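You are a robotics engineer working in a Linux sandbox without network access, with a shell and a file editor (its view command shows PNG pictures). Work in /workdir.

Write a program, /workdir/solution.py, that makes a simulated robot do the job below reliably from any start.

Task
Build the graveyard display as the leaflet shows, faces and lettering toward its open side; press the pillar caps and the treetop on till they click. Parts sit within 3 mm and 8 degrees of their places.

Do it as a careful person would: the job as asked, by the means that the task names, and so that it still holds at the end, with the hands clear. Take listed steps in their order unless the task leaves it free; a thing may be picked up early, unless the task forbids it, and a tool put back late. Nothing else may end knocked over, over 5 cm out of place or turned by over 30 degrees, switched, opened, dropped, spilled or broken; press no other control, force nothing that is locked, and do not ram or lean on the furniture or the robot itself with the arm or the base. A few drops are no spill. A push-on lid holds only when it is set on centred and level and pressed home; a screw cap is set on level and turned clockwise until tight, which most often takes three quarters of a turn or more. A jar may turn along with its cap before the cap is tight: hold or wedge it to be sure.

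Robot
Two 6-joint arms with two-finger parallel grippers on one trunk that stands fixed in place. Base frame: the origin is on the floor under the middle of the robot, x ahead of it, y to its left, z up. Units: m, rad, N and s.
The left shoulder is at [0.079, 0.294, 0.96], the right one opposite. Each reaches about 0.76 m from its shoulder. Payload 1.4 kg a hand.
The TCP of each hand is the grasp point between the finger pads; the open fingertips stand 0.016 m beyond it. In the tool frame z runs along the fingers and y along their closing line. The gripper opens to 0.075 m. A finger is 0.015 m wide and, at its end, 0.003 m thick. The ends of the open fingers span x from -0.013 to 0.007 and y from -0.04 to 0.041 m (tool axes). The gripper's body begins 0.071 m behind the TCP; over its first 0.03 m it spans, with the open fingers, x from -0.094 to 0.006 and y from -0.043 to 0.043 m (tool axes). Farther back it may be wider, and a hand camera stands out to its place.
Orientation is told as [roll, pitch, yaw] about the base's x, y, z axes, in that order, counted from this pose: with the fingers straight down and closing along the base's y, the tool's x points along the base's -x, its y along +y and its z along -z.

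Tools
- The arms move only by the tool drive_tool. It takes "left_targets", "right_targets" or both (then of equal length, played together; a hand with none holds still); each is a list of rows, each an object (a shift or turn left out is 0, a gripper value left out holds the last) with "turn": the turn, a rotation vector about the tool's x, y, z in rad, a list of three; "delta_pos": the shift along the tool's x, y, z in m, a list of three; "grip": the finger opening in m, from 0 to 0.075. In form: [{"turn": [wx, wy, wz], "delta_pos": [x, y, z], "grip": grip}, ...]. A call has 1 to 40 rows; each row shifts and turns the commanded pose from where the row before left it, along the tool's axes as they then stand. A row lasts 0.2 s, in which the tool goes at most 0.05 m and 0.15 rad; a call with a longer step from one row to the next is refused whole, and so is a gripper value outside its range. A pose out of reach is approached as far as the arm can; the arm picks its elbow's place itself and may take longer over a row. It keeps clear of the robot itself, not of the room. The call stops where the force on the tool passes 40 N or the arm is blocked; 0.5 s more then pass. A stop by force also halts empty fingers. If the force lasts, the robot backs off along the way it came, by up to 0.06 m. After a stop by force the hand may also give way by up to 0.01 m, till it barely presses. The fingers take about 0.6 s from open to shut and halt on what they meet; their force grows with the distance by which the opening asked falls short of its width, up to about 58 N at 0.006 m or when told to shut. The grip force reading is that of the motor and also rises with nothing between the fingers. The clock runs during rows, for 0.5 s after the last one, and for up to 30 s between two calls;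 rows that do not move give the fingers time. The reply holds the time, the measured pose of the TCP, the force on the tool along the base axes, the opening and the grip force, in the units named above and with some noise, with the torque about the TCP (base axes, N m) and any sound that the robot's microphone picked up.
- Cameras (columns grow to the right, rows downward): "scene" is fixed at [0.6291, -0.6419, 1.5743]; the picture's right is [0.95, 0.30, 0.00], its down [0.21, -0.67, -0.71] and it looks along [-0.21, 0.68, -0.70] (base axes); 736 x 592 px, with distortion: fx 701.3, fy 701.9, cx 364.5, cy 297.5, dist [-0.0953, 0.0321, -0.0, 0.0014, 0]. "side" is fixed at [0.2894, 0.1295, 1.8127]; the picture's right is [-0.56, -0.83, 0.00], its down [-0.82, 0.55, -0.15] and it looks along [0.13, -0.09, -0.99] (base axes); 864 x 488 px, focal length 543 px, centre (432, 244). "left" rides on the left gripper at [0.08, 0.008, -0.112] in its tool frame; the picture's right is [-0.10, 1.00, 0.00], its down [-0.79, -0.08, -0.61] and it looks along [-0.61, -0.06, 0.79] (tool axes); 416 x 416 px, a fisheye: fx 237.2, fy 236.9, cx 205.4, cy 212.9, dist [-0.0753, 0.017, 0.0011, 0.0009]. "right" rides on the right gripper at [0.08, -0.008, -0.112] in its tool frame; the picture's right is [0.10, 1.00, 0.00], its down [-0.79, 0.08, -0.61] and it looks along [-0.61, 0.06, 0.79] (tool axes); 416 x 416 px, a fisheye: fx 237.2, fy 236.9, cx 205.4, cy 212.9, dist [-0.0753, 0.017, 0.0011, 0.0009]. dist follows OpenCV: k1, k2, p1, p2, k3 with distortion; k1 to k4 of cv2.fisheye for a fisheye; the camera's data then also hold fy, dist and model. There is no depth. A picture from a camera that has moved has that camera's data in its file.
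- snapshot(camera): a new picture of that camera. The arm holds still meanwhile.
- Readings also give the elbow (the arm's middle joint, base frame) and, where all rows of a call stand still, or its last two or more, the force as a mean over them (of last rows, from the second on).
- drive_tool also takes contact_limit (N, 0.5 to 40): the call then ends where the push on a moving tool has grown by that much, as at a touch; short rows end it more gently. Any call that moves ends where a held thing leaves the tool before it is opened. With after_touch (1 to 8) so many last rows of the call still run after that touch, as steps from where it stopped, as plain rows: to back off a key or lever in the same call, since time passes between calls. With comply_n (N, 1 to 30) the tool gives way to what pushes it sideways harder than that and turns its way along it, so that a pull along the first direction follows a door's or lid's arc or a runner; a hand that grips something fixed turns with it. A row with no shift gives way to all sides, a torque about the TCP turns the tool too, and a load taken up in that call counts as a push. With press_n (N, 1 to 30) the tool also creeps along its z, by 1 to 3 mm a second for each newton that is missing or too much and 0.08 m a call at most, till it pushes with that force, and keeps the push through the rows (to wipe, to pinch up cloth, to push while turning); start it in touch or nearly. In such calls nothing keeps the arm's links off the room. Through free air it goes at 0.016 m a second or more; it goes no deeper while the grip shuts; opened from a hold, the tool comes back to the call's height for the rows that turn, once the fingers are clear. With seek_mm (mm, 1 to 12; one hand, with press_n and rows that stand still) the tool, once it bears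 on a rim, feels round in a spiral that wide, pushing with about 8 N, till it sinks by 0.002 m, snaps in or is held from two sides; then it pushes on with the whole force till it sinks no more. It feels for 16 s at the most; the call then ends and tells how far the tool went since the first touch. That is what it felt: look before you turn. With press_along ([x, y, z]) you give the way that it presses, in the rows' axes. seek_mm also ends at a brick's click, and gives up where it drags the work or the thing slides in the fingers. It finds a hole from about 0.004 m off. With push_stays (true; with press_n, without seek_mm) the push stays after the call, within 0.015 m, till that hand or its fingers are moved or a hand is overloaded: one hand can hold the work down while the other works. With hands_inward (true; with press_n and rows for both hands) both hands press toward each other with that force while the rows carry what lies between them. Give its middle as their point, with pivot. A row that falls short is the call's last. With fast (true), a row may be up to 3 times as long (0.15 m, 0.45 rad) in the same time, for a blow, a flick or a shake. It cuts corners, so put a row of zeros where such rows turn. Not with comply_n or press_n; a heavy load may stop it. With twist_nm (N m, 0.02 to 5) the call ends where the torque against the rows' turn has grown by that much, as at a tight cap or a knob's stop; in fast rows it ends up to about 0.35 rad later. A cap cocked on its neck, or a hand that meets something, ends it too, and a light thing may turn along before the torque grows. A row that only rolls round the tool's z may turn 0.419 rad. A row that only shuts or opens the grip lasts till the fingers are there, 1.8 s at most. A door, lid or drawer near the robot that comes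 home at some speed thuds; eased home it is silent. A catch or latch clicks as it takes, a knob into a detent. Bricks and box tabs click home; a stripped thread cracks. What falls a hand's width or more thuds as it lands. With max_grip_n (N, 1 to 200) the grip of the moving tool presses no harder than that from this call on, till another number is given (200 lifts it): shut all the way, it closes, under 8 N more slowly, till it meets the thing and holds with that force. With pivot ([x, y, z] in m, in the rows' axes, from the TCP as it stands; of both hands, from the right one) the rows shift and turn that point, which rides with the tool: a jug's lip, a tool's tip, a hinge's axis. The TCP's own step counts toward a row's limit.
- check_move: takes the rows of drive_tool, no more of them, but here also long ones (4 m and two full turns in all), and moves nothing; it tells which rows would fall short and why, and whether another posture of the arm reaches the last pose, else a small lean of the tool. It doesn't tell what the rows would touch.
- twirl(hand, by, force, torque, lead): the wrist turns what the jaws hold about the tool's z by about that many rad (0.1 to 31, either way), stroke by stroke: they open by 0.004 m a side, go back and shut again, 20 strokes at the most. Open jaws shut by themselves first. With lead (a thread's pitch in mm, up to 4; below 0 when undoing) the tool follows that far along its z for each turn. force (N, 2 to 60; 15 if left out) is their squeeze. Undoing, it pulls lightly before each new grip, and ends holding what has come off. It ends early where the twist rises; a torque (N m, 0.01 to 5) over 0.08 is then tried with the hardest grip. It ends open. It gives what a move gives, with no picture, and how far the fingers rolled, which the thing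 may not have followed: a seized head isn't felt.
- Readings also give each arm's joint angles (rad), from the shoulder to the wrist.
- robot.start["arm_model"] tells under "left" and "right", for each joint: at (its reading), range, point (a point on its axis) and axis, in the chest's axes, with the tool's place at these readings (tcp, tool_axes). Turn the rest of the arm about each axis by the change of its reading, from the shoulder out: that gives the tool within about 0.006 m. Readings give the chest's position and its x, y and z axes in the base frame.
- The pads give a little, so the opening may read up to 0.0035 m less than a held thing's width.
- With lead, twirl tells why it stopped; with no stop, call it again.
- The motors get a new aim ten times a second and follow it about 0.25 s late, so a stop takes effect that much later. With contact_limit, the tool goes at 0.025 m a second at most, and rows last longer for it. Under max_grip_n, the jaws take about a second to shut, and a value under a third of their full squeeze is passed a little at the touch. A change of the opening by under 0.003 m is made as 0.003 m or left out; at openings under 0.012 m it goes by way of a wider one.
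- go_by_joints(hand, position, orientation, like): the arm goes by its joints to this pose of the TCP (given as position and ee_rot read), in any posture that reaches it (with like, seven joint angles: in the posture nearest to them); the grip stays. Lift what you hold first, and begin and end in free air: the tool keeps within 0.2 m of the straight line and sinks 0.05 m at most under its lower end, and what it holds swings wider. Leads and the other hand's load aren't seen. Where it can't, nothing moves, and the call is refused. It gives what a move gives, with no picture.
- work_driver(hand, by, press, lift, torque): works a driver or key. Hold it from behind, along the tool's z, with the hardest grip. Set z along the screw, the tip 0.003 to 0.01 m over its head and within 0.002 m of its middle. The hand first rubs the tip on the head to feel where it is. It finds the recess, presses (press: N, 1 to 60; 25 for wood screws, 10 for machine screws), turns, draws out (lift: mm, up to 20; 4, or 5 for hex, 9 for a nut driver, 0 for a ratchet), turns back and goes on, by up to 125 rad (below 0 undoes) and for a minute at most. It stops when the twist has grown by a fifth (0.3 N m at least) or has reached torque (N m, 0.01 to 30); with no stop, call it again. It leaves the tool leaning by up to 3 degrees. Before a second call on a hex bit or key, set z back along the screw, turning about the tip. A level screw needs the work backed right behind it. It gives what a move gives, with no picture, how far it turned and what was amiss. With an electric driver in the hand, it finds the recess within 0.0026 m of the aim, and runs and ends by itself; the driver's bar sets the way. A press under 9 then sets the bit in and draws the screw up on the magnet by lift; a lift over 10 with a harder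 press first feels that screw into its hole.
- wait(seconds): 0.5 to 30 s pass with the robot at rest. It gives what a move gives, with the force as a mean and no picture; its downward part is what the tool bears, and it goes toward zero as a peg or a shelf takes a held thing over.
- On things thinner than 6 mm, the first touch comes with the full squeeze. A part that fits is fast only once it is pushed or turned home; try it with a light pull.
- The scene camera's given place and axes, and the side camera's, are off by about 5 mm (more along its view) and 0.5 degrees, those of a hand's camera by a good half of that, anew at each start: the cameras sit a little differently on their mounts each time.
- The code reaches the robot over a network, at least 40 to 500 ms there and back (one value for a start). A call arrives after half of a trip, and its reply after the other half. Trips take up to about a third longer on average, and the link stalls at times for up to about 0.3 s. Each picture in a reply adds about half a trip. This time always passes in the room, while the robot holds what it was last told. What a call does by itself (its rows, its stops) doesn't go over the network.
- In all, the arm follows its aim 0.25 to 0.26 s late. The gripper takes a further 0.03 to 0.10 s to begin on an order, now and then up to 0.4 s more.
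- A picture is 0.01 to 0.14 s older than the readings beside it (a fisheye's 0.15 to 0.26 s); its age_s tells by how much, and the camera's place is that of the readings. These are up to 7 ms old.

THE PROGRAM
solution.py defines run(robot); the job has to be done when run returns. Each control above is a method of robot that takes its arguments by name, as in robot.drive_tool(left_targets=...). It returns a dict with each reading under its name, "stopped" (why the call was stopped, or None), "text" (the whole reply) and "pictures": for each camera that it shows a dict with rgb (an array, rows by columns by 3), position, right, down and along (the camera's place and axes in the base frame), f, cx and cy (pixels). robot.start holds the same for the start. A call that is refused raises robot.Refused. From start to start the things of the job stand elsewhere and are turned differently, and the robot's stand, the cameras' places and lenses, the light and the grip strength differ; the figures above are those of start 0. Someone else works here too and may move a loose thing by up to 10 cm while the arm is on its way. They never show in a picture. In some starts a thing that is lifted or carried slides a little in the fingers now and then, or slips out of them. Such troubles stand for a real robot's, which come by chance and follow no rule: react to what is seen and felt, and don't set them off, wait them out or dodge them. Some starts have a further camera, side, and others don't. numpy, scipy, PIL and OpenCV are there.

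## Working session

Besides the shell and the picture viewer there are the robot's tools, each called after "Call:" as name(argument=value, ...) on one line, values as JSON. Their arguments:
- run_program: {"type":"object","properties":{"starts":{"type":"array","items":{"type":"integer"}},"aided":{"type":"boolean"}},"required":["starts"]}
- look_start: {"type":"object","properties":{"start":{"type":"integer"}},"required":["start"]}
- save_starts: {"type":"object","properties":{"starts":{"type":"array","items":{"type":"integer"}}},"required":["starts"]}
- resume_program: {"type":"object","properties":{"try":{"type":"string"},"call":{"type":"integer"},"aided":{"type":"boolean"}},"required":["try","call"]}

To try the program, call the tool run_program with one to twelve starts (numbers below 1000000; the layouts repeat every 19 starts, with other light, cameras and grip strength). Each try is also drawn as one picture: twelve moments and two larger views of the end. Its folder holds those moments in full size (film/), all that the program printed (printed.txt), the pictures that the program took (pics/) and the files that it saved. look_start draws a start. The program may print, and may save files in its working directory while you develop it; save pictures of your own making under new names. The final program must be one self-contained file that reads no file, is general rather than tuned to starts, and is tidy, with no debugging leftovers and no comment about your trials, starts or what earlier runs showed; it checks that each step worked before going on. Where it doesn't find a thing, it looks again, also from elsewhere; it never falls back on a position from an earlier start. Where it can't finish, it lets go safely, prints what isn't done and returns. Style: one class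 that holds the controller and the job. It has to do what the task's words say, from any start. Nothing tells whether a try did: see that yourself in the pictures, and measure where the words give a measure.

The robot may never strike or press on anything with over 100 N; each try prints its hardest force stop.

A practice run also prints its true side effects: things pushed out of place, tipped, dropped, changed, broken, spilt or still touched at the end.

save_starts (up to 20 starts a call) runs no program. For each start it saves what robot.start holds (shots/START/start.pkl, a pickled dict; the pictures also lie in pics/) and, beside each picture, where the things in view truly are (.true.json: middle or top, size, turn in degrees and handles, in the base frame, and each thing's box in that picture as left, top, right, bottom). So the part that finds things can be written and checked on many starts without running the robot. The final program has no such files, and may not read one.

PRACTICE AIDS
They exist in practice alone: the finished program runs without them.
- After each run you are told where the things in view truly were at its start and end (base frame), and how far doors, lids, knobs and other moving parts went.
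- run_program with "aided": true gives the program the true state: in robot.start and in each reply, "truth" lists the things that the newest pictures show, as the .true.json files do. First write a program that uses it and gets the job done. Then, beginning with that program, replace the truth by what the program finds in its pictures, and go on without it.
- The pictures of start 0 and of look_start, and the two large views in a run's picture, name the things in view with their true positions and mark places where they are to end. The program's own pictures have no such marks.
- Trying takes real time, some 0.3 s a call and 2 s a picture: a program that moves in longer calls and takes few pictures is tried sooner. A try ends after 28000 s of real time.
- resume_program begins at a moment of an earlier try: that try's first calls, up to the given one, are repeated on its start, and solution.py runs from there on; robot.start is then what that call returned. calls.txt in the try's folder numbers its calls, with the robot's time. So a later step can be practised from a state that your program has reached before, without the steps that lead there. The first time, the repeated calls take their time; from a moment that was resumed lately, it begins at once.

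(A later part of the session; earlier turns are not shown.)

```bash
cd /workdir && cat src/f_find.py
```

```text
    # ------------------------------------------------------------ finding things

    def survey(self):
        """Find the bench and everything on it, and learn the arms' flaws on the way."""
        for arm in self.arms:
            self.park(arm)
        views, need = [], None
        for arm in self.arms:
            views.append(self.overview(arm))
            self.find_leaflet(views)
            cells = self.ground(0.02)
            need = np.ones(len(cells))[:, None] * np.ones(len(SIDES)) if need is None else need
            views += islice(self.views_of(cells, need, [arm]), 7)
            self.find_leaflet(views)
            self.park(arm)
        for latest in (views, views[len(views) // 2:]):
            for thing, share in self.discover(latest, False):
                if thing.parent is None and share < 0.6:
                    self.lose(thing)
        if any(thing.lost for thing in self.parts):
            self.discover(views, True)
        self.surveyed = True

    def overview(self, arm):
        """A view from high up in which the plinth and the bench are recognised."""
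        for number, (bearing, tilt) in enumerate(((-40, 25), (-25, 35), (-55, 25), (-35, 10))):
            place = arm_root(arm.side)[:3, 3] + rot_z(arm.side * bearing * DEG) @ (0.32, 0, 0.02)
            self.travel(arm, pose(place, hand_turn(arm.side * (bearing + 15) * DEG, tilt * DEG)), WIDE, 3)
            view = self.snapshot(arm)
            if number == 0:
                self.study_hand(view)
            if self.watch_plinth(view) and (not self.rack.lost or self.find_bench(view)):
                return self.observe(view, False)
        raise RuntimeError("the plinth and the bench are not in sight")

    def overlooks_plinth(self, view):
        """Whether a view should show enough of the plinth to track it."""
        expect(view, self.scene(view, self.parts + [self.plinth]))
        return self.in_sight(view, self.plinth) > 1500 and view.pose[2, 3] > TABLE + LOW_VIEW

    def watch_plinth(self, view):
        """Track the plinth in a view or, if that is from high enough, look for it anew. Tells whether the view shows it."""
        if not self.plinth.lost:
            if not self.overlooks_plinth(view):
                return False
            self.loosen(self.plinth, (0.1, 0.1, 0, 0, 0, 0.05))
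            if self.track(view, self.plinth, (5, 5, 0, 0, 0, 3)):
                return True
        if view.pose[2, 3] < TABLE + HIGH_VIEW:
            return False
        dots, self.plinth.lost = self.plinth.kind.dots, True
        expect(view, self.scene(view, self.parts))
        grid = np.array([pose((x, y, TABLE)) for x in np.arange(0.24, 0.84, 0.03) for y in np.arange(-0.45, 0.5, 0.03)])
        starts = best_of([view], dots, grid, 1) @ FACE_SPINS[:18:6]
        place = best_of([view], dots, climb([view], dots, starts, sliding(25, 15), self.chance, 30), 1)
        place = best_of([view], dots, climb([view], dots, place @ FACE_SPINS[::18], tumbling(4, 2), self.chance, 40), 1)[0]
        gain, covered, _ = support([view], dots, place[None])[:, 0]
        if gain < 0.35 * covered or covered < 2500:
            return False
        self.reset(self.plinth, None, pose((*place[:2, 3], TABLE), rot_z(yaw_of(place))), (25, 25, 0, 0, 0, 4))
        self.plinth.lost = not self.track(view, self.plinth, (5, 5, 0, 0, 0, 3))
        return not self.plinth.lost

    def find_bench(self, view):
        """Find the table with its rack and stand, on which the plinth lies."""
        expect(view, self.scene(view))
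        view.explained[:] = 0.5
        middle = self.where(self.plinth)[:3, 3]
        grid = np.array([pose(middle, rot_z(yaw * DEG)) @ pose((-x, -y, 0)) for yaw in range(-170, 0, 10)
                         for x in np.arange(0, 0.45, 0.03) for y in np.arange(-0.16, 0.06, 0.03)])
        places = climb([view], LANDMARKS, best_of([view], LANDMARKS, grid, 6), sliding(15, 4), self.chance, 24)
        place = best_of([view], LANDMARKS, places, 1)
        gain, covered, _ = support([view], LANDMARKS, place)[:, 0]
        self.note("bench", place[0, :3, 3] * 1e3, yaw_of(place[0]) / DEG, gain, covered)
        if gain < 0.1 * covered:
            return False
        self.reset(self.rack, None, place[0], (5, 5, 0, 0, 0, 1.5))
        self.reset(self.stand, None, place[0] @ STAND_ON_BENCH, (6, 6, 0, 0, 0, 2))
        return True

    def find_leaflet(self, views):
        self.recall(views, [self.leaflet])
        starts = self.where(self.rack) @ np.array([pose((x, 0.095, 0)) for x in (0.14, 0.22)])
        places = climb(views, LEAFLET_FOOT, starts, sliding(20, 2), self.chance, 20, 10)
        self.reset(self.leaflet, None, best_of(views, LEAFLET_FOOT, places, 1)[0], (3, 3, 0, 0, 0, 1))

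    def recall(self, views, without=()):
        """Bring earlier views up to date with what is known now."""
        for view in views:
            view.pose = self.where(self.rack) @ view.from_rack
            expect(view, self.scene(view, without))

    def observe(self, view, with_plinth=True):
        """Learn from a view what it tells of the known things."""
        if with_plinth:
            self.watch_plinth(view)
        for holder in (self.rack, self.stand):
            if not self.surveyed:
                self.adopt([view], self.seat_guesses([slot for slot in SLOTS if getattr(self, slot.base) is holder]))
            expect(view, self.scene(view, self.parts + [holder]))
            if self.in_sight(view, holder) > 1000:
                self.track(view, holder, (0, 0, 0, 0, 0, 0))
        self.notice_gaps(view)
        view.from_rack = self.relate(self.rack, view.arm.camera)[0]
        return view

    def ground(self, spacing):
        """A grid of points just above the table, the plinth, the rack and the stand."""
        grid = np.stack(np.meshgrid(np.arange(-0.122, 0.56, spacing), np.arange(-0.245, 0.245, spacing), [0], indexing="ij"), -1)
        points = apply(self.where(self.rack), grid.reshape(-1, 3))
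        for holder in (self.plinth, self.rack, self.stand):
            body, local = holder.shape.solids[0].corners, apply(inverse(self.where(holder)), points)
            points[np.all(np.abs(local[:, :2]) < body.max(0)[:2], 1) & (not holder.lost), 2] = TABLE + body[:, 2].max()
        return points + Z * GROUND_RISE

    def views_of(self, points, need, arms, near=0.22):
        """Yield views, each from where a camera sees most of the points from the sides that are still needed."""
        while True:
            options = [self.vantage(arm, points, need, near) for arm in arms]
            best = max(options, key=lambda option: option.worth * (1 if option.arm.parked else 1.3))
            if best.worth <= 0:
                return
            arm = best.arm
            need *= (1 - 0.85 * best.sights) * (1 - 0.4 * best.sights.max(1, keepdims=True))
            self.park(self.other(arm))
            self.travel(arm, best.tool, None if arm.held else WIDE, 3)
            yield self.observe(self.snapshot(arm))

    def vantage(self, arm, points, need, near):
        """The best of many random poses for an arm's camera."""
        count, chance = 1500, self.chance
        aims = points[chance.choice(len(points), count, p=need.sum(1) / need.sum())]
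        bearings = np.arctan2(*(aims - arm.root.place[:3, 3]).T[1::-1]) + chance.normal(0, 0.9, count)
        angles = np.c_[bearings, -chance.uniform(-0.3, 0.9, count), chance.normal(0, 0.25, count)]
        tools = np.tile(np.eye(4), (count, 1, 1))
        tools[:, :3, :3] = Rotation.from_euler("ZYX", angles).as_matrix() @ DOWNWARD
        rays = np.c_[chance.uniform(-0.5, 0.5, count), chance.uniform(-0.6, -0.1, count), np.ones(count)]
        rays *= (near * chance.uniform(0.7, 1.4, count) / np.linalg.norm(rays, axis=1))[:, None]
        tools[:, :3, 3] = aims - np.einsum("nij,nj->ni", tools[:, :3, :3], apply(arm.camera.place, rays))
        postures, strain = self.strain(arm, tools)
        lowest = TABLE + (0.095 if any(thing.lost for thing in self.things) else 0.04) + 0.05 * bool(arm.held)
        kept = np.flatnonzero((strain < 1.2) & (tools[:, 2, 3] > lowest))[:150]
        if len(kept):
            kept = kept[self.room_for(arm, postures[kept], WIDE, self.obstacles([arm.held]), False, horizon=0.03) > 0.022]
        if not len(kept):
            return Record(arm=arm, worth=0)
        blank, heights = self.blank_view(arm, np.eye(4), WIDE), self.heights([arm.held])
        blank.nearness = np.where(blank.usable, draw(arm.lens, [blank.hand], (0, 0, arm.lens.width, arm.lens.height), False)[0][0], 1e3).ravel()
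        best = Record(arm=arm, worth=0)
        for tool in tools[kept]:
            camera = tool @ arm.camera.place
            _, distances, clear = glimpse(blank, apply(inverse(camera), points).T)
            ways = (camera[:3, 3] - points) / distances[:, None]
            marks = points[:, None] + ways[:, None] * np.minimum(SIGHT_STEPS, distances[:, None])[..., None]
            clear &= np.all(heights[height_cells(marks)] < marks[..., 2], 1)
            sights = np.maximum(ways @ SIDES.T, 0) ** 3 * (clear * np.minimum(near / distances, 1) ** 2)[:, None]
            if np.sum(sights * need) > best.worth:
                best = Record(arm=arm, worth=np.sum(sights * need), tool=tool, sights=sights)
        return best

    def heights(self, without):
        """A map of how high the known things stand."""
        heights = np.zeros((HEIGHT_CELLS, HEIGHT_CELLS))
        for thing in self.things:
            if not thing.lost and thing not in without:
                points = apply(self.where(thing), thing.kind.points)
                np.maximum.at(heights, height_cells(points), points[:, 2])
        return heights

    def odd_sites(self, views, thorough):
        """Points of the ground over which the views show something that is not known: the middles of such spots, or all."""
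        ground, totals = self.ground(0.003), 0
        points = np.vstack([ground, ground + Z * 0.025]) if thorough else ground
        for view in views:
            panels = [Record(shape=thing.kind.bulk, place=inverse(view.pose) @ self.where(thing))
                      for thing in self.parts if thing.kind.name == "fence" and not thing.lost]
            barred = maximum_filter(draw(view.lens, panels, (0, 0, view.lens.width, view.lens.height), False)[1][0], 5).ravel()
            pixels, distances, clear = glimpse(view, apply(inverse(view.pose), points).T)
            vague = (barred[pixels] > 0) | (view.explained[pixels] == 0.75)
            weights = clear / np.maximum(distances, 0.2) ** 3
            totals = totals + weights * np.where(vague, [[0], [0.15]], [1 - view.explained[pixels], np.ones(len(points))])
        odd = (totals[0] > (0.6 if thorough else 0.8) * (totals[1] + 3)).reshape(1 + thorough, GROUND_COLUMNS, -1).any(0)
        odd = blurred(odd.astype(np.float32), 2.0)
        if not thorough:
            return thinned(ground[((odd == maximum_filter(odd, 5)) & (odd > 0.45)).ravel()], 0.008) - Z * GROUND_RISE
        ground, odd = ground.reshape(*odd.shape, 3)[::2, ::2].reshape(-1, 3), maximum_filter(odd, 5)[::2, ::2].ravel()
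        return ground[[k for k in np.argsort(-odd)[:250] if odd[k] > 0.4]] - Z * GROUND_RISE

    def missing(self, kind):
        return [thing for thing in self.parts if thing.kind is kind and thing.lost]

    def seat_guesses(self, seats):
        """Guesses that lost parts stand in those of the seats that are free."""
        guesses = []
        for seat in seats:
            base, kind = getattr(self, seat.base), seat.kind
            if self.missing(kind) and not base.lost and not self.occupant(seat) and all(name in self.seated for name in seat.on):
                spins = FACE_SPINS[::3] if kind.name in ("doll", "treetop") else FACE_SPINS[:1]
                guesses += [Record(kind=kind, place=self.seat_pose(seat) @ spin, weight=1.15, base=base,
                                   spreads=(0.4, 0.4, 1, 1.5, 1.5, 8 if len(spins) > 1 else 1)) for spin in spins]
        return guesses

    def occupant(self, seat):
        """The part that stands in or just over a seat, if any."""
        middle = apply(self.where(getattr(self, seat.base)), seat.place[:3, 3])
        for thing in self.parts:
            place = self.where(thing)
            if (thing.kind is seat.kind and not thing.lost and thing.parent not in self.arms
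                    and norm((place[:3, 3] - middle) * [1, 1, 0.4]) < 0.008 and lean_of(place) < 30 * DEG):
                return thing
        return None

    def site_guesses(self, views, kind, sites, ups):
        """Guesses that a part of this kind rests at one of the sites with one of these sides up (None for any)."""
        guesses, wanted = [], 4 + 3 * len(self.missing(kind))
        holders = self.obstacles([thing for thing in self.parts if thing not in self.seated.values()])
        paper = [make_obstacle(self.leaflet.shape, self.where(self.leaflet), 0.012 if kind.name == "ghost" else -0.005)]
        for up in ups:
            upright = up is kind.rests[0]
            if up is None:
                turns = Rotation.random(150, random_state=self.chance).as_matrix()
            else:
                turns = [rot_z(yaw * DEG) @ turn(least_turn(up, Z)) for yaw in np.arange(0, 360 / (kind.turns if upright else 1), 22.5)]
            places = np.array([pose(site) for site in sites])[:, None] @ np.array([resting(kind.shape, r, 0, 0, 0) for r in turns])
            gains, covered, _ = support(views, kind.dots, places.reshape(-1, 4, 4)).reshape(3, len(sites), -1)
            scores = np.maximum(gains, 0) ** 2 / (covered + 1)
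            chosen = [k for k in np.argsort(-scores.max(1))[:wanted] if scores[k].max() > 0]
            if chosen:
                size = max(4, 0.2 * kind.shape.radius / MM)
                starts = places[chosen, scores[chosen].argmax(1)]
                ends = (climb(views, kind.dots, starts, tumbling(size, 14), self.chance, 40, 14) if up is None
                        else climb(views, kind.dots, starts, sliding(size, 12), self.chance))
                spreads = (3, 3, 3, 10, 10, 10) if up is None else (2, 2, 0.1, 0.1, 0.1, 6) if upright else (2, 2, 1, 6, 6, 6)
                ends = ends[(clearance(carried(ends, kind.shape.middle[None]), np.zeros(1), holders) > -2 * MM)
                            & (clearance(carried(ends, kind.points), np.zeros(len(kind.points)), paper) > 0)]
                guesses += [Record(kind=kind, place=place, weight=0.7 if up is None else 1 if up is kind.usual else 0.8, base=None,
                                   spreads=spreads) for place in ends]
        return guesses

    def discover(self, views, thorough, any_way=False):
        """Give the lost parts the poses that account best for what the known scene leaves unexplained.

        A quick search thinks only of parts that rest as they usually do."""
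        self.recall(views)
        if not self.surveyed:
            self.adopt(views, self.seat_guesses(SLOTS))
        sites, guesses = self.odd_sites(views, thorough), self.seat_guesses(SEATS + SLOTS * self.surveyed)
        for kind in KINDS.values():
            if self.missing(kind) and len(sites):
                guesses += self.site_guesses(views, kind, sites, kind.rests + [None] * any_way if thorough else [kind.usual])
        found = self.adopt(views, guesses)
        if found and thorough and any(thing.lost for thing in self.parts):
            found += self.discover(views, thorough, any_way)
        return found

    def adopt(self, views, guesses):
        """Accept the guesses that hold up, the best first. Gives the parts found, and how plainly each shows."""
        accepted = []
        for guess in guesses:
            guess.rated, guess.score = -1, np.inf
        while guesses:
            guess = guesses.pop(int(np.argmax([guess.score for guess in guesses])))
            kind, middle = guess.kind, apply(guess.place, guess.kind.shape.middle)
            if not self.missing(kind) or sum(other is kind and norm(middle - point) < 0.008 for other, point in self.mirages) > 1:
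                continue
            if guess.rated < len(accepted):
                tables = [support([view], kind.dots, JITTERS @ guess.place) for view in views]
                guess.totals = sum(table[:, table[0].argmax()] for table in tables)
                guess.rated, guess.score = len(accepted), guess.weight * guess.totals[0]
                gain, covered, alike = guess.totals
                stocked = guess.base in (self.rack, self.stand) and not self.surveyed
                needed = 150 - min(covered, 130) if stocked else kind.vivid * max(120, 0.2 * covered)
                guesses += [guess] * bool(gain > needed and alike > 0.45 * covered)
                continue
            if guess.base is None:
                guess.place = best_turned(views, kind, guess.place, self.chance)
            thing = min(self.missing(kind), key=lambda thing: norm(self.where(thing)[:3, 3] - middle))
            self.reset(thing, guess.base, inverse(self.where(guess.base)) @ guess.place, guess.spreads)
            thing.faced = not kind.face
            self.note("found", thing, guess.totals)
            accepted.append((thing, guess.totals[0] / guess.totals[1] / kind.vivid))
            for view in views:
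                expect(view, [Record(shape=kind.shape, place=inverse(view.pose) @ guess.place)], False)
                self.read_face(view, thing)
        return accepted

    def search(self, thing):
        """Look for a lost thing: first near where it was, then, and after failures with it, all over the bench."""
        thing.searches += 1
        cells, effort = self.ground(0.02), min(thing.searches + thing.failures // 3, 4)
        distances = np.linalg.norm(cells[:, :2] - self.where(thing)[:2, 3], axis=1)
        need = np.exp(-0.5 * (distances / (0.06 * effort ** 1.5)) ** 2)[:, None] * np.ones(len(SIDES)) + 1e-4
        views = []
        for view in islice(self.views_of(cells, need, self.arms), 1 + 2 * effort):
            views.append(view)
            if not thing.lost:
                break
        if not self.plinth.lost:
            self.discover(views, True, thing.searches > 1)

    def read_face(self, view, thing):
        """Gather what a view tells of where a thing's face is."""
        if not thing.faced:
            thing.signs += np.max([face_evidence(view, thing.kind, shifted(self.where(thing), Z * rise) @ FACE_SPINS)
                                   for rise in (-2 * MM, 0, 2 * MM)], 0)

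    def inspect(self, thing):
        """Look at a thing from several sides, turning its model's face to where it most likely is, until that is plain."""
        middle = apply(self.where(thing), thing.shape.middle)
        options = np.arange(0, len(FACE_SPINS), 1 if thing.kind.name == "ghost" else len(FACE_SPINS) // 2)
        need = 0.4 + np.maximum(-SIDES @ self.where(thing)[:3, 1], 0)[None]
        for view in islice(self.views_of((middle + Z * 0.02)[None], need, self.arms, 0.17), 4):
            if self.screened(view, thing):
                continue
            self.find_again(view, thing, (6, 6, 0.3, 0.5, 0.5, 10))
            expect(view, self.scene(view))
            self.read_face(view, thing)
            best = options[blurred(np.tile(thing.signs, 3)[None], 1.0)[0, len(FACE_SPINS) + options].argmax()]
            thing.place, thing.signs = thing.place @ FACE_SPINS[best], np.roll(thing.signs, -best)
            rivals = thing.signs[options[np.abs(wrap(options, len(FACE_SPINS))) > 9]]
            self.note("signs", thing.kind.name, best * 5, thing.signs[0], rivals.max())
            if thing.signs[0] > rivals.max() + 0.35 and (len(options) == 2 or thing.signs[0] > 0.3):
                self.loosen(thing, (0.3, 0.3, 0, 0, 0, 6))
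                thing.faced = self.track(view, thing, (2, 2, 0.3, 0.5, 0.5, 10))
                self.note("faced", thing.kind.name, yaw_of(self.where(thing)) / DEG)
                return

    def find_again(self, view, thing, slack):
        """Track a thing that the view must show, unless something is in the way."""
        if thing.lost or not (self.screened(view, thing) or self.track(view, thing, slack)):
            self.mirages.append((thing.kind, apply(self.where(thing), thing.shape.middle)))
            self.lose(thing)
            raise RuntimeError(f"the {thing.kind.name} is not where it was")
```

```bash
cd /workdir && cat src/h_handle.py
```

```text
    # ------------------------------------------------------------ handling

    def travel(self, arm, tool, gap=None, rest=0):
        """Bring the tool to a pose by a clear route, setting the fingers on the way."""
        goal = solve_arm(arm.side, inverse(arm.root.place) @ tool)[0]
        for strictness in (0.75, 0.6, 0.45, 0.3):
            postures = self.route(arm, goal, arm.gap if gap is None else gap, strictness)
            if postures is not None:
                break
        else:
            raise RuntimeError("no clear route")
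        path, before = [], arm.angles
        for posture in postures[1:]:
            q = posture - arm.flaws[6:12]
            q = posture - flaw_table(arm.side, q, np.sign(q - before)) @ arm.flaws
            rows = int(np.max(np.abs(q - before) / [0.05, 0.06, 0.07, 0.1, 0.1, 0.1])) + 2
            path += [before + (q - before) * (0.5 - 0.5 * np.cos(np.pi * k / rows)) for k in range(1, rows + 1)]
            before = q
        arm.parked = False
        self.follow(arm, path, rest, **({} if gap is None else {"grip": gap}))
        if norm(self.where(arm)[:3, 3] - tool[:3, 3]) > 0.025:
            raise RuntimeError("the arm did not get through")

    def park(self, arm):
        if not arm.parked:
            self.travel(arm, pose((0.28, 0.45 * arm.side, 0.98), hand_turn(0, 15 * DEG)))
            arm.parked = True

    def retreat(self, arm):
        """Draw the hand up out of whatever stands on the table."""
        if not arm.held and self.where(arm)[2, 3] < TABLE + 0.08:
            self.glide(arm, self.where(arm) @ pose(-Z * 0.025), 3)
        rise = TABLE + 0.11 + 0.03 * bool(arm.held) - self.where(arm)[2, 3]
        tools = np.array([shifted(self.where(arm), Z * share * rise) for share in (1, 0.75, 0.5, 0.25)])
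        fitting = np.isfinite(self.strain(arm, tools)[1])
        if rise > 0.005 and fitting.any():
            self.glide(arm, tools[fitting.argmax()], 5)

    def check_room(self, arm, tool, gap, without):
        """Make sure that the arm can take this pose as things are known to stand now."""
        postures, strain = self.strain(arm, tool[None])
        if not np.isfinite(strain[0]) or self.room_for(arm, postures, gap, self.obstacles(without))[0] < -1.5 * MM:
            raise RuntimeError("there is no room for the hand")

    def widest(self, thing, move):
        """The widest useful opening with which the fingers get to a thing."""
        postures = self.strain(move.arm, self.stance(thing) @ move.grasp @ np.array([pose(-Z * back) for back in (0, 0.015, 0.03)]))[0]
        obstacles = self.obstacles([thing])
        room = self.room_for(move.arm, postures, move.opening, obstacles).min()
        for extra in (10 * MM, 6 * MM, 3 * MM):
            if self.room_for(move.arm, postures, move.opening + extra, obstacles).min() > min(room - 0.2 * MM, (OPENING + extra) / 2):
                return min(move.opening + extra, WIDE)
        return move.opening

    def approach(self, arm, tool):
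        """Bring the tool to a pose along its fingers, anew if it lands beside it. Tells whether it got there."""
        trim, back = np.zeros(3), -STAND_OFF * tool[:3, 2]
        for allowed in (2 * MM, 2.5 * MM, 3.2 * MM, 4.5 * MM):
            self.land(arm, shifted(tool, -trim), apply(tool, FINGERTIPS), back)
            error = (self.where(arm) - tool)[:3, 3]
            self.note("landed", difference(self.where(arm), tool), arm)
            if norm(error) < allowed:
                return True
            if norm(error) > 7 * MM:
                break
            trim += 0.4 * error
        self.glide(arm, shifted(tool, back), 4)
        return False

    def reach(self, thing, move):
        """Bring the fingers to a thing, after a last look at it."""
        arm, gap = move.arm, move.opening and self.widest(thing, move)
        self.park(self.other(arm))
        self.travel(arm, self.stance(thing) @ move.grasp @ pose(-Z * STAND_OFF), gap or None, 3)
        if not gap:
            self.set_grip(arm, 0, max_grip_n=200)
            if arm.gap > 1.5 * MM:
                self.set_grip(arm, 30 * MM)
                raise RuntimeError("the fingers have shut on something")
        view = self.snapshot(arm)
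        if thing is self.plinth or thing.parent is self.plinth:
            self.need_plinth(view)
        if thing is not self.plinth:
            self.loosen(thing, (0.5, 0.5, 0, 2 * (thing.parent is self.rack), 0, 1))
            self.find_again(view, thing, (6, 6, 2, 3, 3, 10))
        self.notice_gaps(view)
        tool = self.stance(thing) @ move.grasp
        self.check_room(arm, tool, gap, [thing, None if gap else self.seated.get("trunk")])
        if not self.approach(arm, tool):
            self.shake(thing)
            raise RuntimeError(f"the fingers do not get to the {thing.kind.name}")

    def shake(self, thing):
        """Allow that the fingers have pushed a thing aside or askew."""
        self.loosen(thing, (3, 3, 0, 0, 0, 3) if thing is self.plinth else (3, 3, 0.5, 5, 5, 6))

    def pinch(self, thing, move):
        arm = move.arm
        self.reach(thing, move)
        if thing.kind.name != "fence":
            self.set_grip(arm, 0, max_grip_n=12 if move.leaning else 200)
        elif move.leaning and abs(move.grasp[1, 2]) > np.sin(SLOT_LEAN):
            self.pinch_softly(arm, move.opening)
        else:
            if move.width > 10 * MM:
                self.glide(arm, self.where(arm) @ pose(Z * 3 * MM), 2, 1, free=False)
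            self.set_grip(arm, 0, max_grip_n=200)
        self.note("grip", arm, move)
        if not max(move.width - 4.5 * MM, 1.2 * MM) < arm.gap < move.width + (12 if move.leaning else 4) * MM:
            self.release(arm, move.opening)
            self.shake(thing)
            raise RuntimeError(f"the fingers did not get the {thing.kind.name}")

    def pinch_softly(self, arm, opening):
        """Shut the fingers on a slanting panel just so far that they will still hold it once it lies flat between them."""
        for _ in range(4):
            self.set_grip(arm, SOFT_PINCH, max_grip_n=200)
            self.note("soft", arm.gap * 1e3, arm.squeeze, (arm.gap - arm.squeeze / GRIP_RATE) * 1e3)
            if arm.gap - arm.squeeze / GRIP_RATE < SOFT_PINCH + 0.5 * MM:
                return
            self.set_grip(arm, opening)
        self.set_grip(arm, 0)

    def take(self, thing, move):
        """Pinch a thing as the move says and lift it. A slanting pinch stays light until the thing is out of its slot."""
        arm = move.arm
        self.pinch(thing, move)
        start, across = self.where(arm), (self.stance(thing) @ move.held)[:3, 1]
        self.unseat(thing)
        self.attach(thing, arm)
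        held = thing.place @ move.held
        middle = apply(held, move.spot)
        thing.place = shifted(turned_about(thing.place, middle, least_turn(held[:3, 1], Y)), -Y * middle[1])
        settled = thing.slot.start + np.array([1, 3, 5])
        self.covariance[settled] = self.covariance[:, settled] = 0
        arm.held, arm.pinch, thing.setbacks = thing, middle * [1, 0, 1], 0
        askew = 5 if move.leaning and thing.kind.name != "fence" else 0.7
        self.loosen(thing, (1.5, 0.25, 2.5, askew, 4, askew) if move.leaning else (0.3, 0.25, 0.3, 0.7, 1, 0.7), arm.pinch)
        if move.leaning:
            if thing.kind.name != "fence":
                self.glide(arm, shifted(start, Z * 16 * MM), 5, 1, free=False)
            self.draw_out(arm, start, across * (across @ start[:3, 2]) * (thing.kind.name == "fence"), move.width)
        self.glide(arm, shifted(start, Z * move.lift), 5, 3)
        self.track_held(self.snapshot(arm))

    def draw_out(self, arm, start, slant, width):
        """Pull ever harder on a thing that a slanting pinch may jam in its slot, until it is free. Then hold it fast.

        Part way out, the pull is eased and the hand lets the thing lean into line with the fingers, so that it does not spring."""
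        aim, force, level = start, 2.5, 0
        for _ in range(32):
            risen = (self.where(arm) - start)[2, 3]
            if risen > (13 if arm.gap < width + 0.5 * MM else 28) * MM or force > 12:
                break
            if risen > level + 4.5 * MM and arm.gap > width:
                aim, force, level = shifted(start, -0.035 * slant * (1 - 0.14 / max(norm(slant), 0.14))), 2, risen
            self.press(arm, self.readings_for(arm, shifted(aim, Z * risen)), force * (Z + 0.5 * slant * (force > 2)),
                       apply(self.where(arm), arm.pinch))
            self.note("pull", force, arm.gap * 1e3, arm.squeeze, difference(self.where(arm), start) / UNITS)
            force += 0.7
        self.send(arm, [arm.command] * 5, grip=0, max_grip_n=200)

    def release(self, arm, gap):
        """Let go and draw the hand back along its fingers."""
        if arm.held:
            self.attach(arm.held, None)
            arm.held = None
        if gap:
            self.set_grip(arm, gap)
        self.glide(arm, self.where(arm) @ pose(-Z * STAND_OFF), 4, 3)

    def track_held(self, view):
        """Find how the held thing lies in the fingers now. A panel that is held by its faces stays in the plane of the pads."""
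        arm, thing = view.arm, view.arm.held
        if arm.gap < 1.2 * MM:
            self.drop(arm)
        by_faces = thing.kind.name == "fence" and arm.gap < 10 * MM
        play = np.where(IN_PLANE | (not by_faces), 1, 0.15)
        self.loosen(thing, play * (0.15, 0.03, 0.15, 0.1, 0.3, 0.1), arm.pinch)
        if self.screened(view, thing):
            return
        if by_faces:
            self.find_swing(view)
        for slack in ((1, 0.1, 3, 0.5, 4, 0.5), (4, 0.5, 5, 3, 20, 3)):
            if self.track(view, thing, play * slack, arm.pinch):
                return
        raise RuntimeError(f"the {thing.kind.name} is not held as it should be")

    def find_swing(self, view):
        """Find by how much a held panel has turned in the pinch. Seen edge-on, it shows too little for one fit to follow."""
        arm, thing, angles, known = view.arm, view.arm.held, np.arange(-40, 41, 4), self.covariance.copy()
        self.loosen(thing, (1.5, 0.1, 1.5, 0.3, 3, 0.3), arm.pinch)
        firmness, self.covariance = np.linalg.inv(self.foresee(arm.camera, thing)[1]), known
        starts = [inverse(arm.camera.place) @ turned_about(thing.place, arm.pinch, Y * angle * DEG) for angle in angles]
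        bodies = [Record(shape=thing.shape, place=start, prior=(start, firmness), roughness=lambda place: model_spread(thing, place))
                  for start in starts]
        box = pixel_box(view.lens, np.vstack([apply(start, thing.shape.frame) for start in starts]), 6)
        backdrop, usable = self.backdrop(view, box, [thing]), view.usable[box[1]:box[3], box[0]:box[2]]
        misfits = np.array([np.log1p(match(view, [body] + backdrop, box, [1, 1, 0.5, 0, 0]).misfit[usable] / 6).sum() for body in bodies])
        best = np.argmin(misfits + np.where(angles, 30 + np.abs(angles), 0))
        self.note("swing", angles[np.argmin(misfits)], angles[best], float(misfits[angles == 0][0] - misfits.min()))
        if angles[best]:
            thing.place = nudged(thing.place, difference(arm.camera.place @ bodies[best].place, thing.place) * IN_PLANE)
            slide = 0.5 + 0.06 * abs(angles[best])
            self.loosen(thing, (slide, 0.03, slide, 0.1, 2, 0.1), arm.pinch)

    def put_down(self, thing, move):
        """Set the held thing on the table."""
        arm = move.arm
        goal = move.tool @ inverse(move.held)
        self.travel(arm, shifted(goal, Z * 0.03) @ inverse(thing.place), rest=3)
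        view = self.snapshot(arm)
        self.loosen(thing, (0.15, 0.03, 0.15, 0.1, 0.3, 0.1), arm.pinch)
        self.track(view, thing, (1, 0.1, 3, 0.5, 4, 0.5), arm.pinch)
        self.glide(arm, shifted(goal, -Z * 0.5 * MM) @ inverse(thing.place), 6, 1, free=False)
        self.release(arm, move.width + OPENING)
        if lean_of(thing.place) < (thing.kind.rights + 8) * DEG:
            middle = apply(thing.place, thing.shape.middle)
            upright = turn(least_turn(thing.place[:3, 2], Z)) @ thing.place[:3, :3]
            self.reset(thing, None, resting(thing.shape, upright, *middle[:2]), (2, 2, 0.1, 0.1, 0.1, 3))
        else:
            self.loosen(thing, (1.5, 1.5, 1, 3, 3, 4))
        self.find_again(self.snapshot(arm), thing, (6, 6, 1, 5, 5, 10))

    def seat_pose(self, seat):
        """Where a seat truly is, given how the parts that carry it stand."""
        place = self.where(getattr(self, seat.base)) @ seat.place
        tops = [apply(self.where(self.seated[name]), (0, 0, 0.06)) for name in seat.on if name in self.seated]
        if tops and len(tops) == len(seat.on):
            place[:2, 3] = np.mean(tops, 0)[:2]
        if len(tops) == 2:
            place[:3, :3] = rot_z(np.arctan2(*(tops[1] - tops[0])[1::-1]))
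        return place

    def need_plinth(self, view):
        """Track the plinth in a view and tell whether it shows there. If it has been moved, all plans are void."""
        before = self.where(self.plinth)
        seen = self.watch_plinth(view)
        if self.plinth.lost or norm(self.where(self.plinth)[:3, 3] - before[:3, 3]) > 0.012:
            raise RuntimeError("the plinth is not where it was")
        return seen

    def sight_seat(self, arm, seat, first):
        """Look at the held thing and at what is to carry it. The first look must show the place; a later one may be too low."""
        view = self.snapshot(arm)
        seen = self.need_plinth(view) if seat.base == "plinth" else self.track(view, getattr(self, seat.base), np.zeros(6))
        self.track_held(view)
        for name in seat.on:
            self.loosen(self.seated[name], (0.1, 0.1, 0, 0.15, 0.15, 0.3))
            if self.track(view, self.seated[name], (0.3, 0.3, 0.3, 1, 1, 2)):
                seen = True
            else:
                self.doubtful |= self.in_plain_sight(view, self.seated[name])
        if not seen and seat.base == "plinth" and (first or self.overlooks_plinth(view)):
            self.doubtful = True
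            raise RuntimeError(f"the {seat.name}'s place is not in sight")

    def likely_gap(self, thing, seat, misses):
        """The shift from the seat that is most likely to fit, given the tool poses that did not."""
        base = getattr(self, seat.base)
        slope = both(self.where(base)[:3, :3]) @ self.relate(base, thing)[1]
        spread = (slope @ self.covariance @ slope.T)[:2, :2]
        grid = np.stack(np.meshgrid(*[np.arange(-24, 25) * 0.25 * MM] * 2), -1)
        belief = 0
        for share, wider in ((0.7, spread + np.eye(2) * (0.35 * MM) ** 2), (0.3, 6 * spread + np.eye(2) * (0.8 * MM) ** 2)):
            belief += share / np.sqrt(np.linalg.det(wider)) * np.exp(-0.5 * np.sum(grid @ np.linalg.inv(wider) * grid, -1))
        middle, ruled_out = self.seat_pose(seat)[:2, 3], (0.5 + 0.03 * len(misses)) * MM
        for miss in misses:
            tried = (self.where(base) @ miss @ thing.place)[:2, 3] - middle
            belief *= 1 - 0.6 * np.exp(-0.5 * np.sum((grid - tried) ** 2, -1) / ruled_out ** 2)
        return np.r_[grid.reshape(-1, 2)[blurred(belief, 2.5).argmax()], 0]

    def insert(self, thing, seat, move):
        """Lower the held thing into its seat. Where it meets the rim, lift it and try again."""
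        arm, base = move.arm, getattr(self, seat.base)
        spin = pose(rotation=self.seat_pose(seat)[:3, :3].T @ (move.tool @ inverse(move.held))[:3, :3])

        def tool(height, aside=np.zeros(3)):
            return shifted(self.seat_pose(seat) @ spin, aside + Z * height) @ inverse(thing.place)

        def offset():
            return self.where(thing)[:3, 3] - self.seat_pose(seat)[:3, 3]

        def lower(height, rows, rest=1):
            self.glide(arm, shifted(aim, Z * (height - offset()[2] + (self.where(arm) - aim)[2, 3])), rows, rest, free=False)

        def sink():
            """Go down by stages for as long as the thing follows and does not just slide or turn in the fingers."""
            while True:
                before = offset()[2]
                lower(max(before - 13 * MM, -4 * MM), 4, 2)
                if not 2 * MM < offset()[2] < before - 9 * MM:
                    self.track_held(self.snapshot(arm))
                    if not 2 * MM < offset()[2] < before - 5 * MM or lean_of(self.where(thing)) > 5 * DEG:
                        break
            self.note("down", offset(), aside, seat, arm)
            return ((offset()[2] < max(5 * MM, 0.35 * rim) or seat.clicks) and norm(offset()[:2]) < 5 * MM
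                    and lean_of(self.where(thing)) < 12 * DEG)

        rim = seat.depth
        sighting_height = TABLE + LOW_VIEW + 8 * MM - (tool(0) @ arm.camera.place)[2, 3]
        self.travel(arm, tool(max(rim + HOVER, sighting_height)), rest=3)
        self.sight_seat(arm, seat, True)
        self.check_room(arm, tool(0), move.width, [thing])
        trim, gain, misses = np.zeros(3), 0.8, []
        for attempt in range(18):
            looking = attempt % 6 == 0
            height = rim + (7 if looking else 0.5) * MM
            aside = self.likely_gap(thing, seat, misses)
            aim = tool(height, aside - trim)
            self.land(arm, aim, self.seat_pose(seat)[:3, 3] + Z * height, Z * 12 * MM, 3 if looking else 1)
            error = (offset() - aside - Z * height) * [1, 1, looking]
            self.note("hover", offset(), aside, seat, arm)
            trim, gain = trim + gain * error, max(0.3, gain / (1 + gain))
            if looking:
                self.sight_seat(arm, seat, False)
            elif norm(error) < 1.8 * MM:
                misses.append(self.relate(base, arm)[0])
                lower(max(rim - 7 * MM, -2 * MM), 4)
                misses.append(self.relate(base, arm)[0])
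                self.note("try", offset(), aside, seat, arm)
                if seat.kind.name == "cap":
                    thing.fast = offset()[2] < rim - 1.5 * MM and self.click(arm, thing.place[:3, 3], self.where(thing)[:3, 3])
                    if thing.fast:
                        return
                elif offset()[2] < rim - 3 * MM:
                    if sink():
                        return
                    lower(rim + 3 * MM, 3)
                    self.check_room(arm, tool(0), move.width, [thing])
                elif len(misses) <= 2:
                    touching = self.relate(base, thing)[0]
                    touching[2, 3] += rim - 0.7 * MM - offset()[2]
                    self.fuse([sighting(base, thing, touching, np.diag([0, 0, (0.7 * MM) ** -2, 0, 0, 0]))])
        self.glide(arm, tool(rim + HOVER), 3)
        thing.setbacks, self.doubtful = thing.setbacks + 1, self.doubtful or bool(seat.on)
        raise RuntimeError(f"the {thing.kind.name} does not go in")

    def click(self, arm, tip, over, hardest=34):
        """Press down ever harder with a point of the tool, keeping it over a point, for as long as something resists.

        Tells whether something clicked."""
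        start = shifted(self.where(arm), (over - apply(self.where(arm), tip)) * [1, 1, 0])
        point, trim, heard = apply(start, tip), np.zeros(3), self.clicks
        for force in range(6, hardest + 1, 4):
            drift = apply(self.where(arm), tip) - point
            if norm(drift) > (8 + 0.2 * force) * MM:
                break
            trim -= 0.6 * drift * [1, 1, 0]
            reply = self.press(arm, self.readings_for(arm, shifted(start, trim + drift * Z)), -Z * force, point)
            self.note("press", force, (apply(self.where(arm), tip) - point) / MM, arm.force, reply["stopped"], self.clicks - heard)
            if self.clicks > heard or reply["stopped"]:
                break
        self.press(arm, arm.angles, np.zeros(3), point)
        return self.clicks > heard

    def place(self, thing, seat, move):
        """Put the held thing into a seat, let go and see how it stands."""
        arm, base = move.arm, getattr(self, seat.base)
        self.insert(thing, seat, move)
        self.release(arm, move.width + OPENING)
        loose = seat.clicks and not thing.fast
        place = inverse(self.where(base)) @ pose(self.seat_pose(seat)[:3, 3] + Z * 3 * MM * loose, rot_z(yaw_of(thing.place)))
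        self.reset(thing, base, place, (0.7, 0.7, 2, 2, 2, 3) if loose else (0.3, 0.3, 0.3, 1, 1, 2))
        view = self.snapshot(arm)
        self.watch_plinth(view)
        expected, known = thing.place, self.covariance.copy()
        if not (self.track(view, thing, (3, 3, 5, 6, 6, 6)) and self.sits(thing, seat)):
            thing.place, self.covariance, self.doubtful = expected, known, True
        self.note("placed", thing, seat, not self.doubtful)
        if seat.base == "plinth":
            self.seated[seat.name] = thing

    def sits(self, thing, seat):
        """Whether a part is in its seat; one that is yet to be pressed on may still stand higher."""
        place, goal = self.where(thing), self.seat_pose(seat)
        step = (place[:3, 3] - goal[:3, 3]) / MM
        spin = wrap(yaw_of(place) - yaw_of(goal), 2 * np.pi / thing.kind.turns)
        if seat.clicks:
            return thing.fast or norm(step[:2]) < 3 and step[2] < 7
        return (thing.faced and norm(step[:2]) < 2.8 and -4 < step[2] < 2.5 and lean_of(place) < 7 * DEG
                and (thing.kind.turns == ROUND or abs(spin) < (5 if thing.kind.name in ("doll", "ghost") else 10) * DEG))

    def carry(self, things, goals=None, seat=None):
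        """Make the next move toward bringing one of the things to a goal pose, or out of the way."""
        self.busy = things[0]
        move = self.plan(things, goals, seat)
        if not move and self.busy.failures and self.busy.parent not in self.arms:
            move = self.make_room(things, goals, seat)
        if not move and self.busy.parent in self.arms:
            move = self.any_way_down(self.busy)
        if not move:
            for thing in things:
                if thing.kind.name == "fence" and thing.parent is None and lean_of(thing.place) > 45 * DEG:
                    return self.rake(thing)
            raise RuntimeError(f"no way to move the {self.busy.kind.name}")
        thing = self.busy = move.thing
        self.note("plan", thing, seat.name if seat else "aside " + thing.kind.name, move)
        self.park(self.other(move.arm))
        if not move.arm.held:
            self.take(thing, move)
            slip = difference(inverse(thing.place), move.held)
            if norm(slip[:3]) > 6 * MM or norm(slip[3:]) > 8 * DEG:
                return
        if move.seat:
            self.place(thing, move.seat, move)
        else:
            self.put_down(thing, move)

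    def rake(self, thing):
        """Slide a lying fence that the fingers cannot pinch where it is, and look for it anew."""
        self.busy, move = thing, self.raking(thing)
        if not move:
            raise RuntimeError("the fence is out of reach")
        self.note("rake", move.arm.name, move.cost, move.shift * 1e3, apply(move.grasp, FINGERTIPS) * 1e3)
        self.reach(thing, move)
        arm, start = move.arm, shifted(self.where(thing) @ move.grasp, -Z * 8 * MM)
        self.glide(arm, start, 3, 1, free=False)
        self.note("raked", difference(self.where(arm), start) / UNITS, arm.force)
        self.glide(arm, shifted(start, move.shift), 10, 1, free=False)
        self.note("raked", difference(self.where(arm), start) / UNITS, arm.force)
        thing.place = shifted(thing.place, move.shift)
        self.glide(arm, shifted(self.where(arm), Z * 20 * MM - 0.1 * move.shift), 3)
        self.lose(thing)
        self.retreat(arm)

    def press_treetop(self, seat):
        """Press the treetop on with the shut fingers in its fork, holding the trunk upright."""
        tree = self.busy = self.seated[seat.name]
        options, obstacles = [], self.obstacles([tree, self.seated["trunk"]])
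        for arm in self.arms:
            tools = self.where(tree) @ FORK_PRESSES
            postures, strain = self.strain(arm, np.array([tools, tools @ pose(-Z * STAND_OFF)]))
            costs = strain.max(0) + np.where(self.room_for(arm, postures[0], 0, obstacles) > 2 * MM, 0, np.inf)
            costs += 0.4 * (np.arange(len(tools)) > 1) + self.chance.exponential(0.3 * tree.failures, len(tools))
            options += [Record(arm=arm, grasp=grasp, opening=0, cost=cost) for grasp, cost in zip(FORK_PRESSES, costs)]
        move = min(options, key=lambda move: move.cost)
        if not np.isfinite(move.cost):
            raise RuntimeError("the treetop is out of reach")
        self.note("fork", move.arm.name, move.cost)
        self.reach(tree, move)
        home = pose((self.where(self.plinth) @ seat.place)[:3, 3], rot_z(yaw_of(self.where(tree))))
        tree.fast |= self.click(move.arm, FINGERTIPS, apply(home, FORK), 10 if tree.fast else 34)
        self.release(move.arm, 0)
        self.reset(tree, self.plinth, inverse(self.where(self.plinth)) @ home, (1.5, 1.5, 0.5 if tree.fast else 2.5, 2, 2, 3))
        view = self.snapshot(move.arm)
        self.watch_plinth(view)
        if not self.track(view, tree, (6, 6, 2, 6, 6, 8)) and not tree.fast:
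            self.lose(tree)
        self.note("placed", tree, seat, tree.fast)
        if not self.done(seat):
            self.doubtful = True
            raise RuntimeError("the treetop is not on yet")
```

```bash
cd /workdir && cat src/i_job.py
```

```text
    # ------------------------------------------------------------ moving the plinth within reach

    def hardship(self, places):
        """For poses of the plinth: how hard the arms would find it to fill the open seats."""
        roots = np.array([arm.root.place[:2, 3] for arm in self.arms])
        fetching = (np.maximum(np.linalg.norm(roots - self.where(self.rack)[:2, 3], axis=1) - 0.56, 0) / 0.05) ** 2
        total = np.zeros(len(places))
        for seat in SEATS:
            if self.done(seat):
                continue
            if seat.kind.name == "fence":
                strains = [self.strain(arm, (places @ seat.place)[:, None] @ FENCE_HOLDS)[1].min(1) for arm in self.arms]
                total += np.minimum(np.min(strains + (fetching - fetching.min())[:, None], 0), 30)
            else:
                distances = np.linalg.norm((places @ seat.place)[:, None, :2, 3] - roots, axis=-1).min(1)
                total += (np.maximum(distances - (0.5 if seat.clicks else 0.54), 0) / (0.04 if seat.clicks else 0.06)) ** 2
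        return total

    def better_place(self):
        """A shift of the plinth that is worth making and the parts in its way, or None."""
        here, bench = self.where(self.plinth), self.where(self.rack)
        now = self.hardship(here[None])[0]
        if now < (12 if self.drags else 5):
            return None
        grid = np.stack(np.meshgrid(np.arange(-0.03, 0.42, 0.01), np.arange(-0.175, 0.02, 0.01), [0]), -1).reshape(-1, 3)
        shifts = (apply(bench, grid) - here[:3, 3]) * [1, 1, 0]
        places = np.array([shifted(here, shift) for shift in shifts])
        corners = (inverse(bench) @ places) @ np.array([(x * MM, y * MM, 0, 1) for x, y in CORNERS.values()]).T
        costs = self.hardship(places) + 6 * np.linalg.norm(shifts, axis=1) + (np.maximum(-0.225 - corners[:, 1].min(1), 0) / 0.015) ** 4
        shifts, costs = shifts[costs < now], costs[costs < now]
        ways = np.linspace(0, 1, 7)[:, None, None, None] * (shifts @ here[:3, :3])[:, None, :2]
        blockers = []
        for thing in self.things:
            points = thinned(apply(inverse(here) @ self.where(thing), thing.kind.points)[:, :2], 0.012)
            if thing is self.leaflet:
                points = apply(inverse(here) @ self.where(thing), np.linspace((-0.21, 0, 0), (0.21, 0, 0), 30))[:, :2]
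            if thing.lost or thing is self.plinth or thing.parent is self.plinth:
                continue
            room = np.abs(points - ways).max(-1).min(-1) - 0.084
            if thing in self.parts and thing.parent is None:
                blocking = (room.min(0) < np.minimum(0.012, room[0] - 0.002)) | (room[-1] < 0.012)
                blockers.append((thing, blocking))
                costs = costs + 0.7 * blocking
            else:
                costs = costs + np.where(room.min(0) < np.minimum(0.008, room[0] - 0.001), np.inf, 0)
        if not len(costs) or costs.min() > now - 2:
            return None
        best = costs.argmin()
        self.note("drag", shifts[best] * 1e3, now, costs[best], [thing.kind.name for thing, blocking in blockers if blocking[best]])
        return shifts[best], [thing for thing, blocking in blockers if blocking[best]]

    def drag(self, shift):
        """Slide the plinth, holding it by two free pegs or by a part that stands in a square pocket."""
        self.busy, options = self.plinth, []
        riders = [thing for thing in self.things if thing is self.plinth or thing.parent is self.plinth]
        carriers = {name for seat in SEATS if seat.name in self.seated for name in seat.on}
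        for handle in [self.plinth] + [thing for name, thing in self.seated.items() if name not in carriers
                                       and thing.kind.name in ("mound", "headstone", "pillar")]:
            grasps = grasp_table(handle.kind)
            station = self.source_station(handle, grasps)
            station.costs += self.make_station(grasps, shifted(station.place, shift)).costs
            station.checked = np.isinf(station.costs)
            for index, arm in enumerate(self.arms):
                self.check_station(station, grasps, index, np.zeros(len(grasps.costs)), self.obstacles([handle]))
                costs = np.where(station.checked[index], station.costs[index], np.inf)
                for choice in zip(*np.unravel_index(np.argsort(costs, None)[:5], costs.shape)):
                    move = make_move(arm, grasps, *choice)
                    move.thing, move.cost = handle, costs[choice]
                    postures = self.strain(arm, (shifted(station.place, shift) @ move.grasp)[None])[0]
                    if np.isfinite(move.cost) and self.room_for(arm, postures, move.opening, self.obstacles(riders))[0] > 2 * MM:
                        options.append(move)
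        if not options:
            raise RuntimeError("the plinth cannot be brought within reach")
        move = min(options, key=lambda move: move.cost)
        self.note("handle", move.thing.kind.name, move.arm.name, move.cost, move.width * 1e3)
        self.pinch(move.thing, move)
        arm, start = move.arm, self.where(move.arm)
        self.glide(arm, shifted(start, shift), 4 + int(norm(shift) / 0.008), 1, free=False)
        place = self.where(arm) @ inverse(start) @ self.where(self.plinth)
        self.reset(self.plinth, None, pose((*place[:2, 3], TABLE), rot_z(yaw_of(place))), (2, 2, 0, 0, 0, 2))
        self.release(arm, move.opening)
        self.drags += 1
        self.need_plinth(self.snapshot(arm))

    # ------------------------------------------------------------ the job

    def done(self, seat):
        thing = self.seated.get(seat.name)
        if thing and seat.name == "treetop":
            return thing.fast and norm((thing.place[:3, 3] - seat.place[:3, 3])[:2]) < 2.5 * MM
        return bool(thing)

    def locked(self, seat):
        """Whether a seat's part carries another, or is shut in by a cap."""
        return any(seat.name in other.on or other.clicks and set(other.on) & set(seat.on)
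                   for other in SEATS if other.name in self.seated and other is not seat)

    def take_stock(self):
        """Count the parts as seated that sit in their seats."""
        for seat in SEATS:
            thing = self.occupant(seat)
            if (seat.name not in self.seated and thing and self.sits(thing, seat) and all(name in self.seated for name in seat.on)
                    and (thing.fast or seat.kind.name != "cap")):
                self.attach(thing, self.plinth)
                self.seated[seat.name] = thing

    def second_opinion(self, view, thing):
        """The step from where a part on the plinth is taken to be to where one view shows it, or None if it is not there.

        What the view cannot tell is not a number."""
        known = self.covariance.copy()
        self.loosen(thing, SEAT_DOUBT)
        found, self.covariance = self.fit(view, thing), known
        if not found or found.misfit > 0.9 or found.backing < -0.1:
            return None
        camera = self.relate(self.plinth, view.arm.camera)[0]
        scaled = both(camera[:3, :3]) * (SEAT_DOUBT * UNITS)[:, None]
        left = np.diag(np.linalg.inv(np.eye(6) + scaled @ found.information @ scaled.T))
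        self.note("opinion", thing, found, np.where(left < 0.5, difference(camera @ found.place, thing.place) / UNITS, np.nan))
        return np.where(left < 0.5, difference(camera @ found.place, thing.place), np.nan)

    def audit(self):
        """Look at the display from several sides and count out the parts that most views show to be amiss."""
        seats = [seat for seat in SEATS if seat.name in self.seated]
        middles = np.array([apply(self.where(self.seated[seat.name]), seat.kind.shape.middle) for seat in seats])
        opinions = {seat.name: [] for seat in seats}
        for view in islice(self.views_of(middles + Z * 0.012, np.ones((len(seats), len(SIDES))), self.arms, 0.18), 4):
            for seat in seats:
                if not self.plinth.lost and self.in_plain_sight(view, self.seated[seat.name]):
                    opinions[seat.name].append(self.second_opinion(view, self.seated[seat.name]))
        self.doubtful = self.plinth.lost
        for seat in seats[::-1]:
            thing, steps = self.seated[seat.name], [step for step in opinions[seat.name] if step is not None]
            thing.place = nudged(thing.place, np.nanmedian(steps + [np.zeros(6)], 0))
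            self.note("placed", thing, seat, self.sits(thing, seat), len(steps), len(opinions[seat.name]))
            if thing.fast or self.locked(seat):
                continue
            if len(opinions[seat.name]) > 2 * len(steps):
                self.lose(thing)
            elif not self.sits(thing, seat):
                self.loosen(thing, SEAT_DOUBT)
                self.unseat(thing)

    def fill(self, seat, strays):
        """Make the next move toward filling a seat, if possible with a part that strays on the plinth."""
        things = [arm.held for arm in self.arms if arm.held] or strays or [
            thing for thing in self.parts if thing.kind is seat.kind and not thing.lost and thing not in self.seated.values()]
        if not things:
            raise RuntimeError(f"no {seat.kind.name} is to be found")
        if not things[0].faced and things[0].parent not in self.arms:
            self.busy = things[0]
            self.inspect(things[0])
        if things[0].faced:
            spins = FACE_SPINS[::3] if seat.name == "treetop" else FACE_SPINS[:1]
            self.carry(things, self.seat_pose(seat) @ spins, seat)
        else:
            spots = self.free_spots(things[0], self.obstacles(things))
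            self.carry(things, [pose((x, y, TABLE), rot_z(yaw * DEG)) for x, y in spots for yaw in (-110, -90, -70)])

    def step(self):
        """Do the next thing that the job needs. Tells whether there was any."""
        self.busy, self.reserved = None, []
        held = [arm.held for arm in self.arms if arm.held]
        if not self.surveyed:
            self.survey()
            return True
        if self.plinth.lost:
            self.search(self.plinth)
            return True
        self.take_stock()
        seat = next((seat for seat in SEATS if not self.done(seat)), None)
        stage = "whole" if seat is None else seat.kind.name if seat.kind.name in ("pillar", "cap") else None
        lost = [thing for thing in self.parts if thing.lost and thing.searches < (4 if seat and thing.kind is seat.kind else 2)]
        strays = [thing for thing in self.parts if not thing.lost and thing not in self.seated.values() and not held
                  and np.all(np.abs(apply(self.relate(self.plinth, thing)[0], thing.shape.middle)[:2]) < 0.09)]
        patience = len(self.seated) + sum(thing.failures for thing in self.parts)
        better = seat and self.plinth.failures < 3 + patience and self.better_place()
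        if better:
            swept = [apply(shifted(self.where(self.plinth), k * better[0]), self.plinth.shape.solids[0].corners) for k in (0, 1)]
            self.reserved = [make_obstacle(model([solid(np.vstack(swept) / MM, "grass")]), np.eye(4), 0.012)]
        if self.doubtful and self.seated:
            self.audit()
        elif held and (better or seat is None or held[0].kind is not seat.kind or held[0].setbacks > 1 and held[0].setbacks % 3 != 1):
            self.carry(held)
        elif lost and not held:
            self.search(min(lost, key=lambda thing: thing.searches))
        elif stage and stage not in self.audited and not held:
            self.audit()
            if all(self.done(other) for other in SEATS[:SEATS.index(seat) if seat else None]):
                self.audited.add(stage)
        elif seat is None:
            return False
        elif any(thing.kind is not seat.kind for thing in strays):
            self.carry([thing for thing in strays if thing.kind is not seat.kind][:1])
        elif better and better[1]:
            self.carry(better[1])
        elif better:
            self.drag(better[0])
        elif seat.name in self.seated:
            self.press_treetop(seat)
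        else:
            self.fill(seat, strays)
        return True

    def blame(self, thing):
        """Count a failure against a thing. After every second one a loose part is looked for anew."""
        thing.failures += 1
        thing.setbacks += 1
        if thing.failures % 2 == 0 and thing in self.parts and thing.parent not in self.arms and thing not in self.seated.values():
            self.lose(thing)

    def build(self):
        """Work until the display stands, or until too much has gone wrong."""
        troubles, shaken = 0, False
        for _ in range(200):
            self.note("keep", "")
            try:
                if shaken:
                    shaken = False
                    for arm in self.arms:
                        self.retreat(arm)
                if not self.step():
                    break
            except Exception as trouble:
                self.note("trouble", trouble)
                print(f"Setback: {trouble}.")
                troubles, shaken = troubles + 1, True
                if self.busy:
                    self.blame(self.busy)
                if troubles > 30:
                    break
        self.finish()

    def let_go(self, arm):
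        """Lower what the hand holds until it touches, and release it."""
        if arm.held:
            lowest = apply(self.where(arm.held), arm.held.shape.corners)[:, 2].min()
            self.glide(arm, shifted(self.where(arm), Z * (TABLE - lowest)), 12, free=False, contact_limit=8)
            self.release(arm, arm.gap + OPENING)

    def finish(self):
        """Let go, draw both hands clear and say what is not done."""
        for action, arm in product((self.let_go, self.retreat, self.park), self.arms):
            try:
                action(arm)
            except Exception as trouble:
                print(f"Setback with the {arm.name} arm: {trouble}.")
        undone = [seat.name for seat in SEATS if not self.done(seat)]
        print("Not done: " + ", ".join(undone) + "." if undone else "The graveyard display is built.")
```

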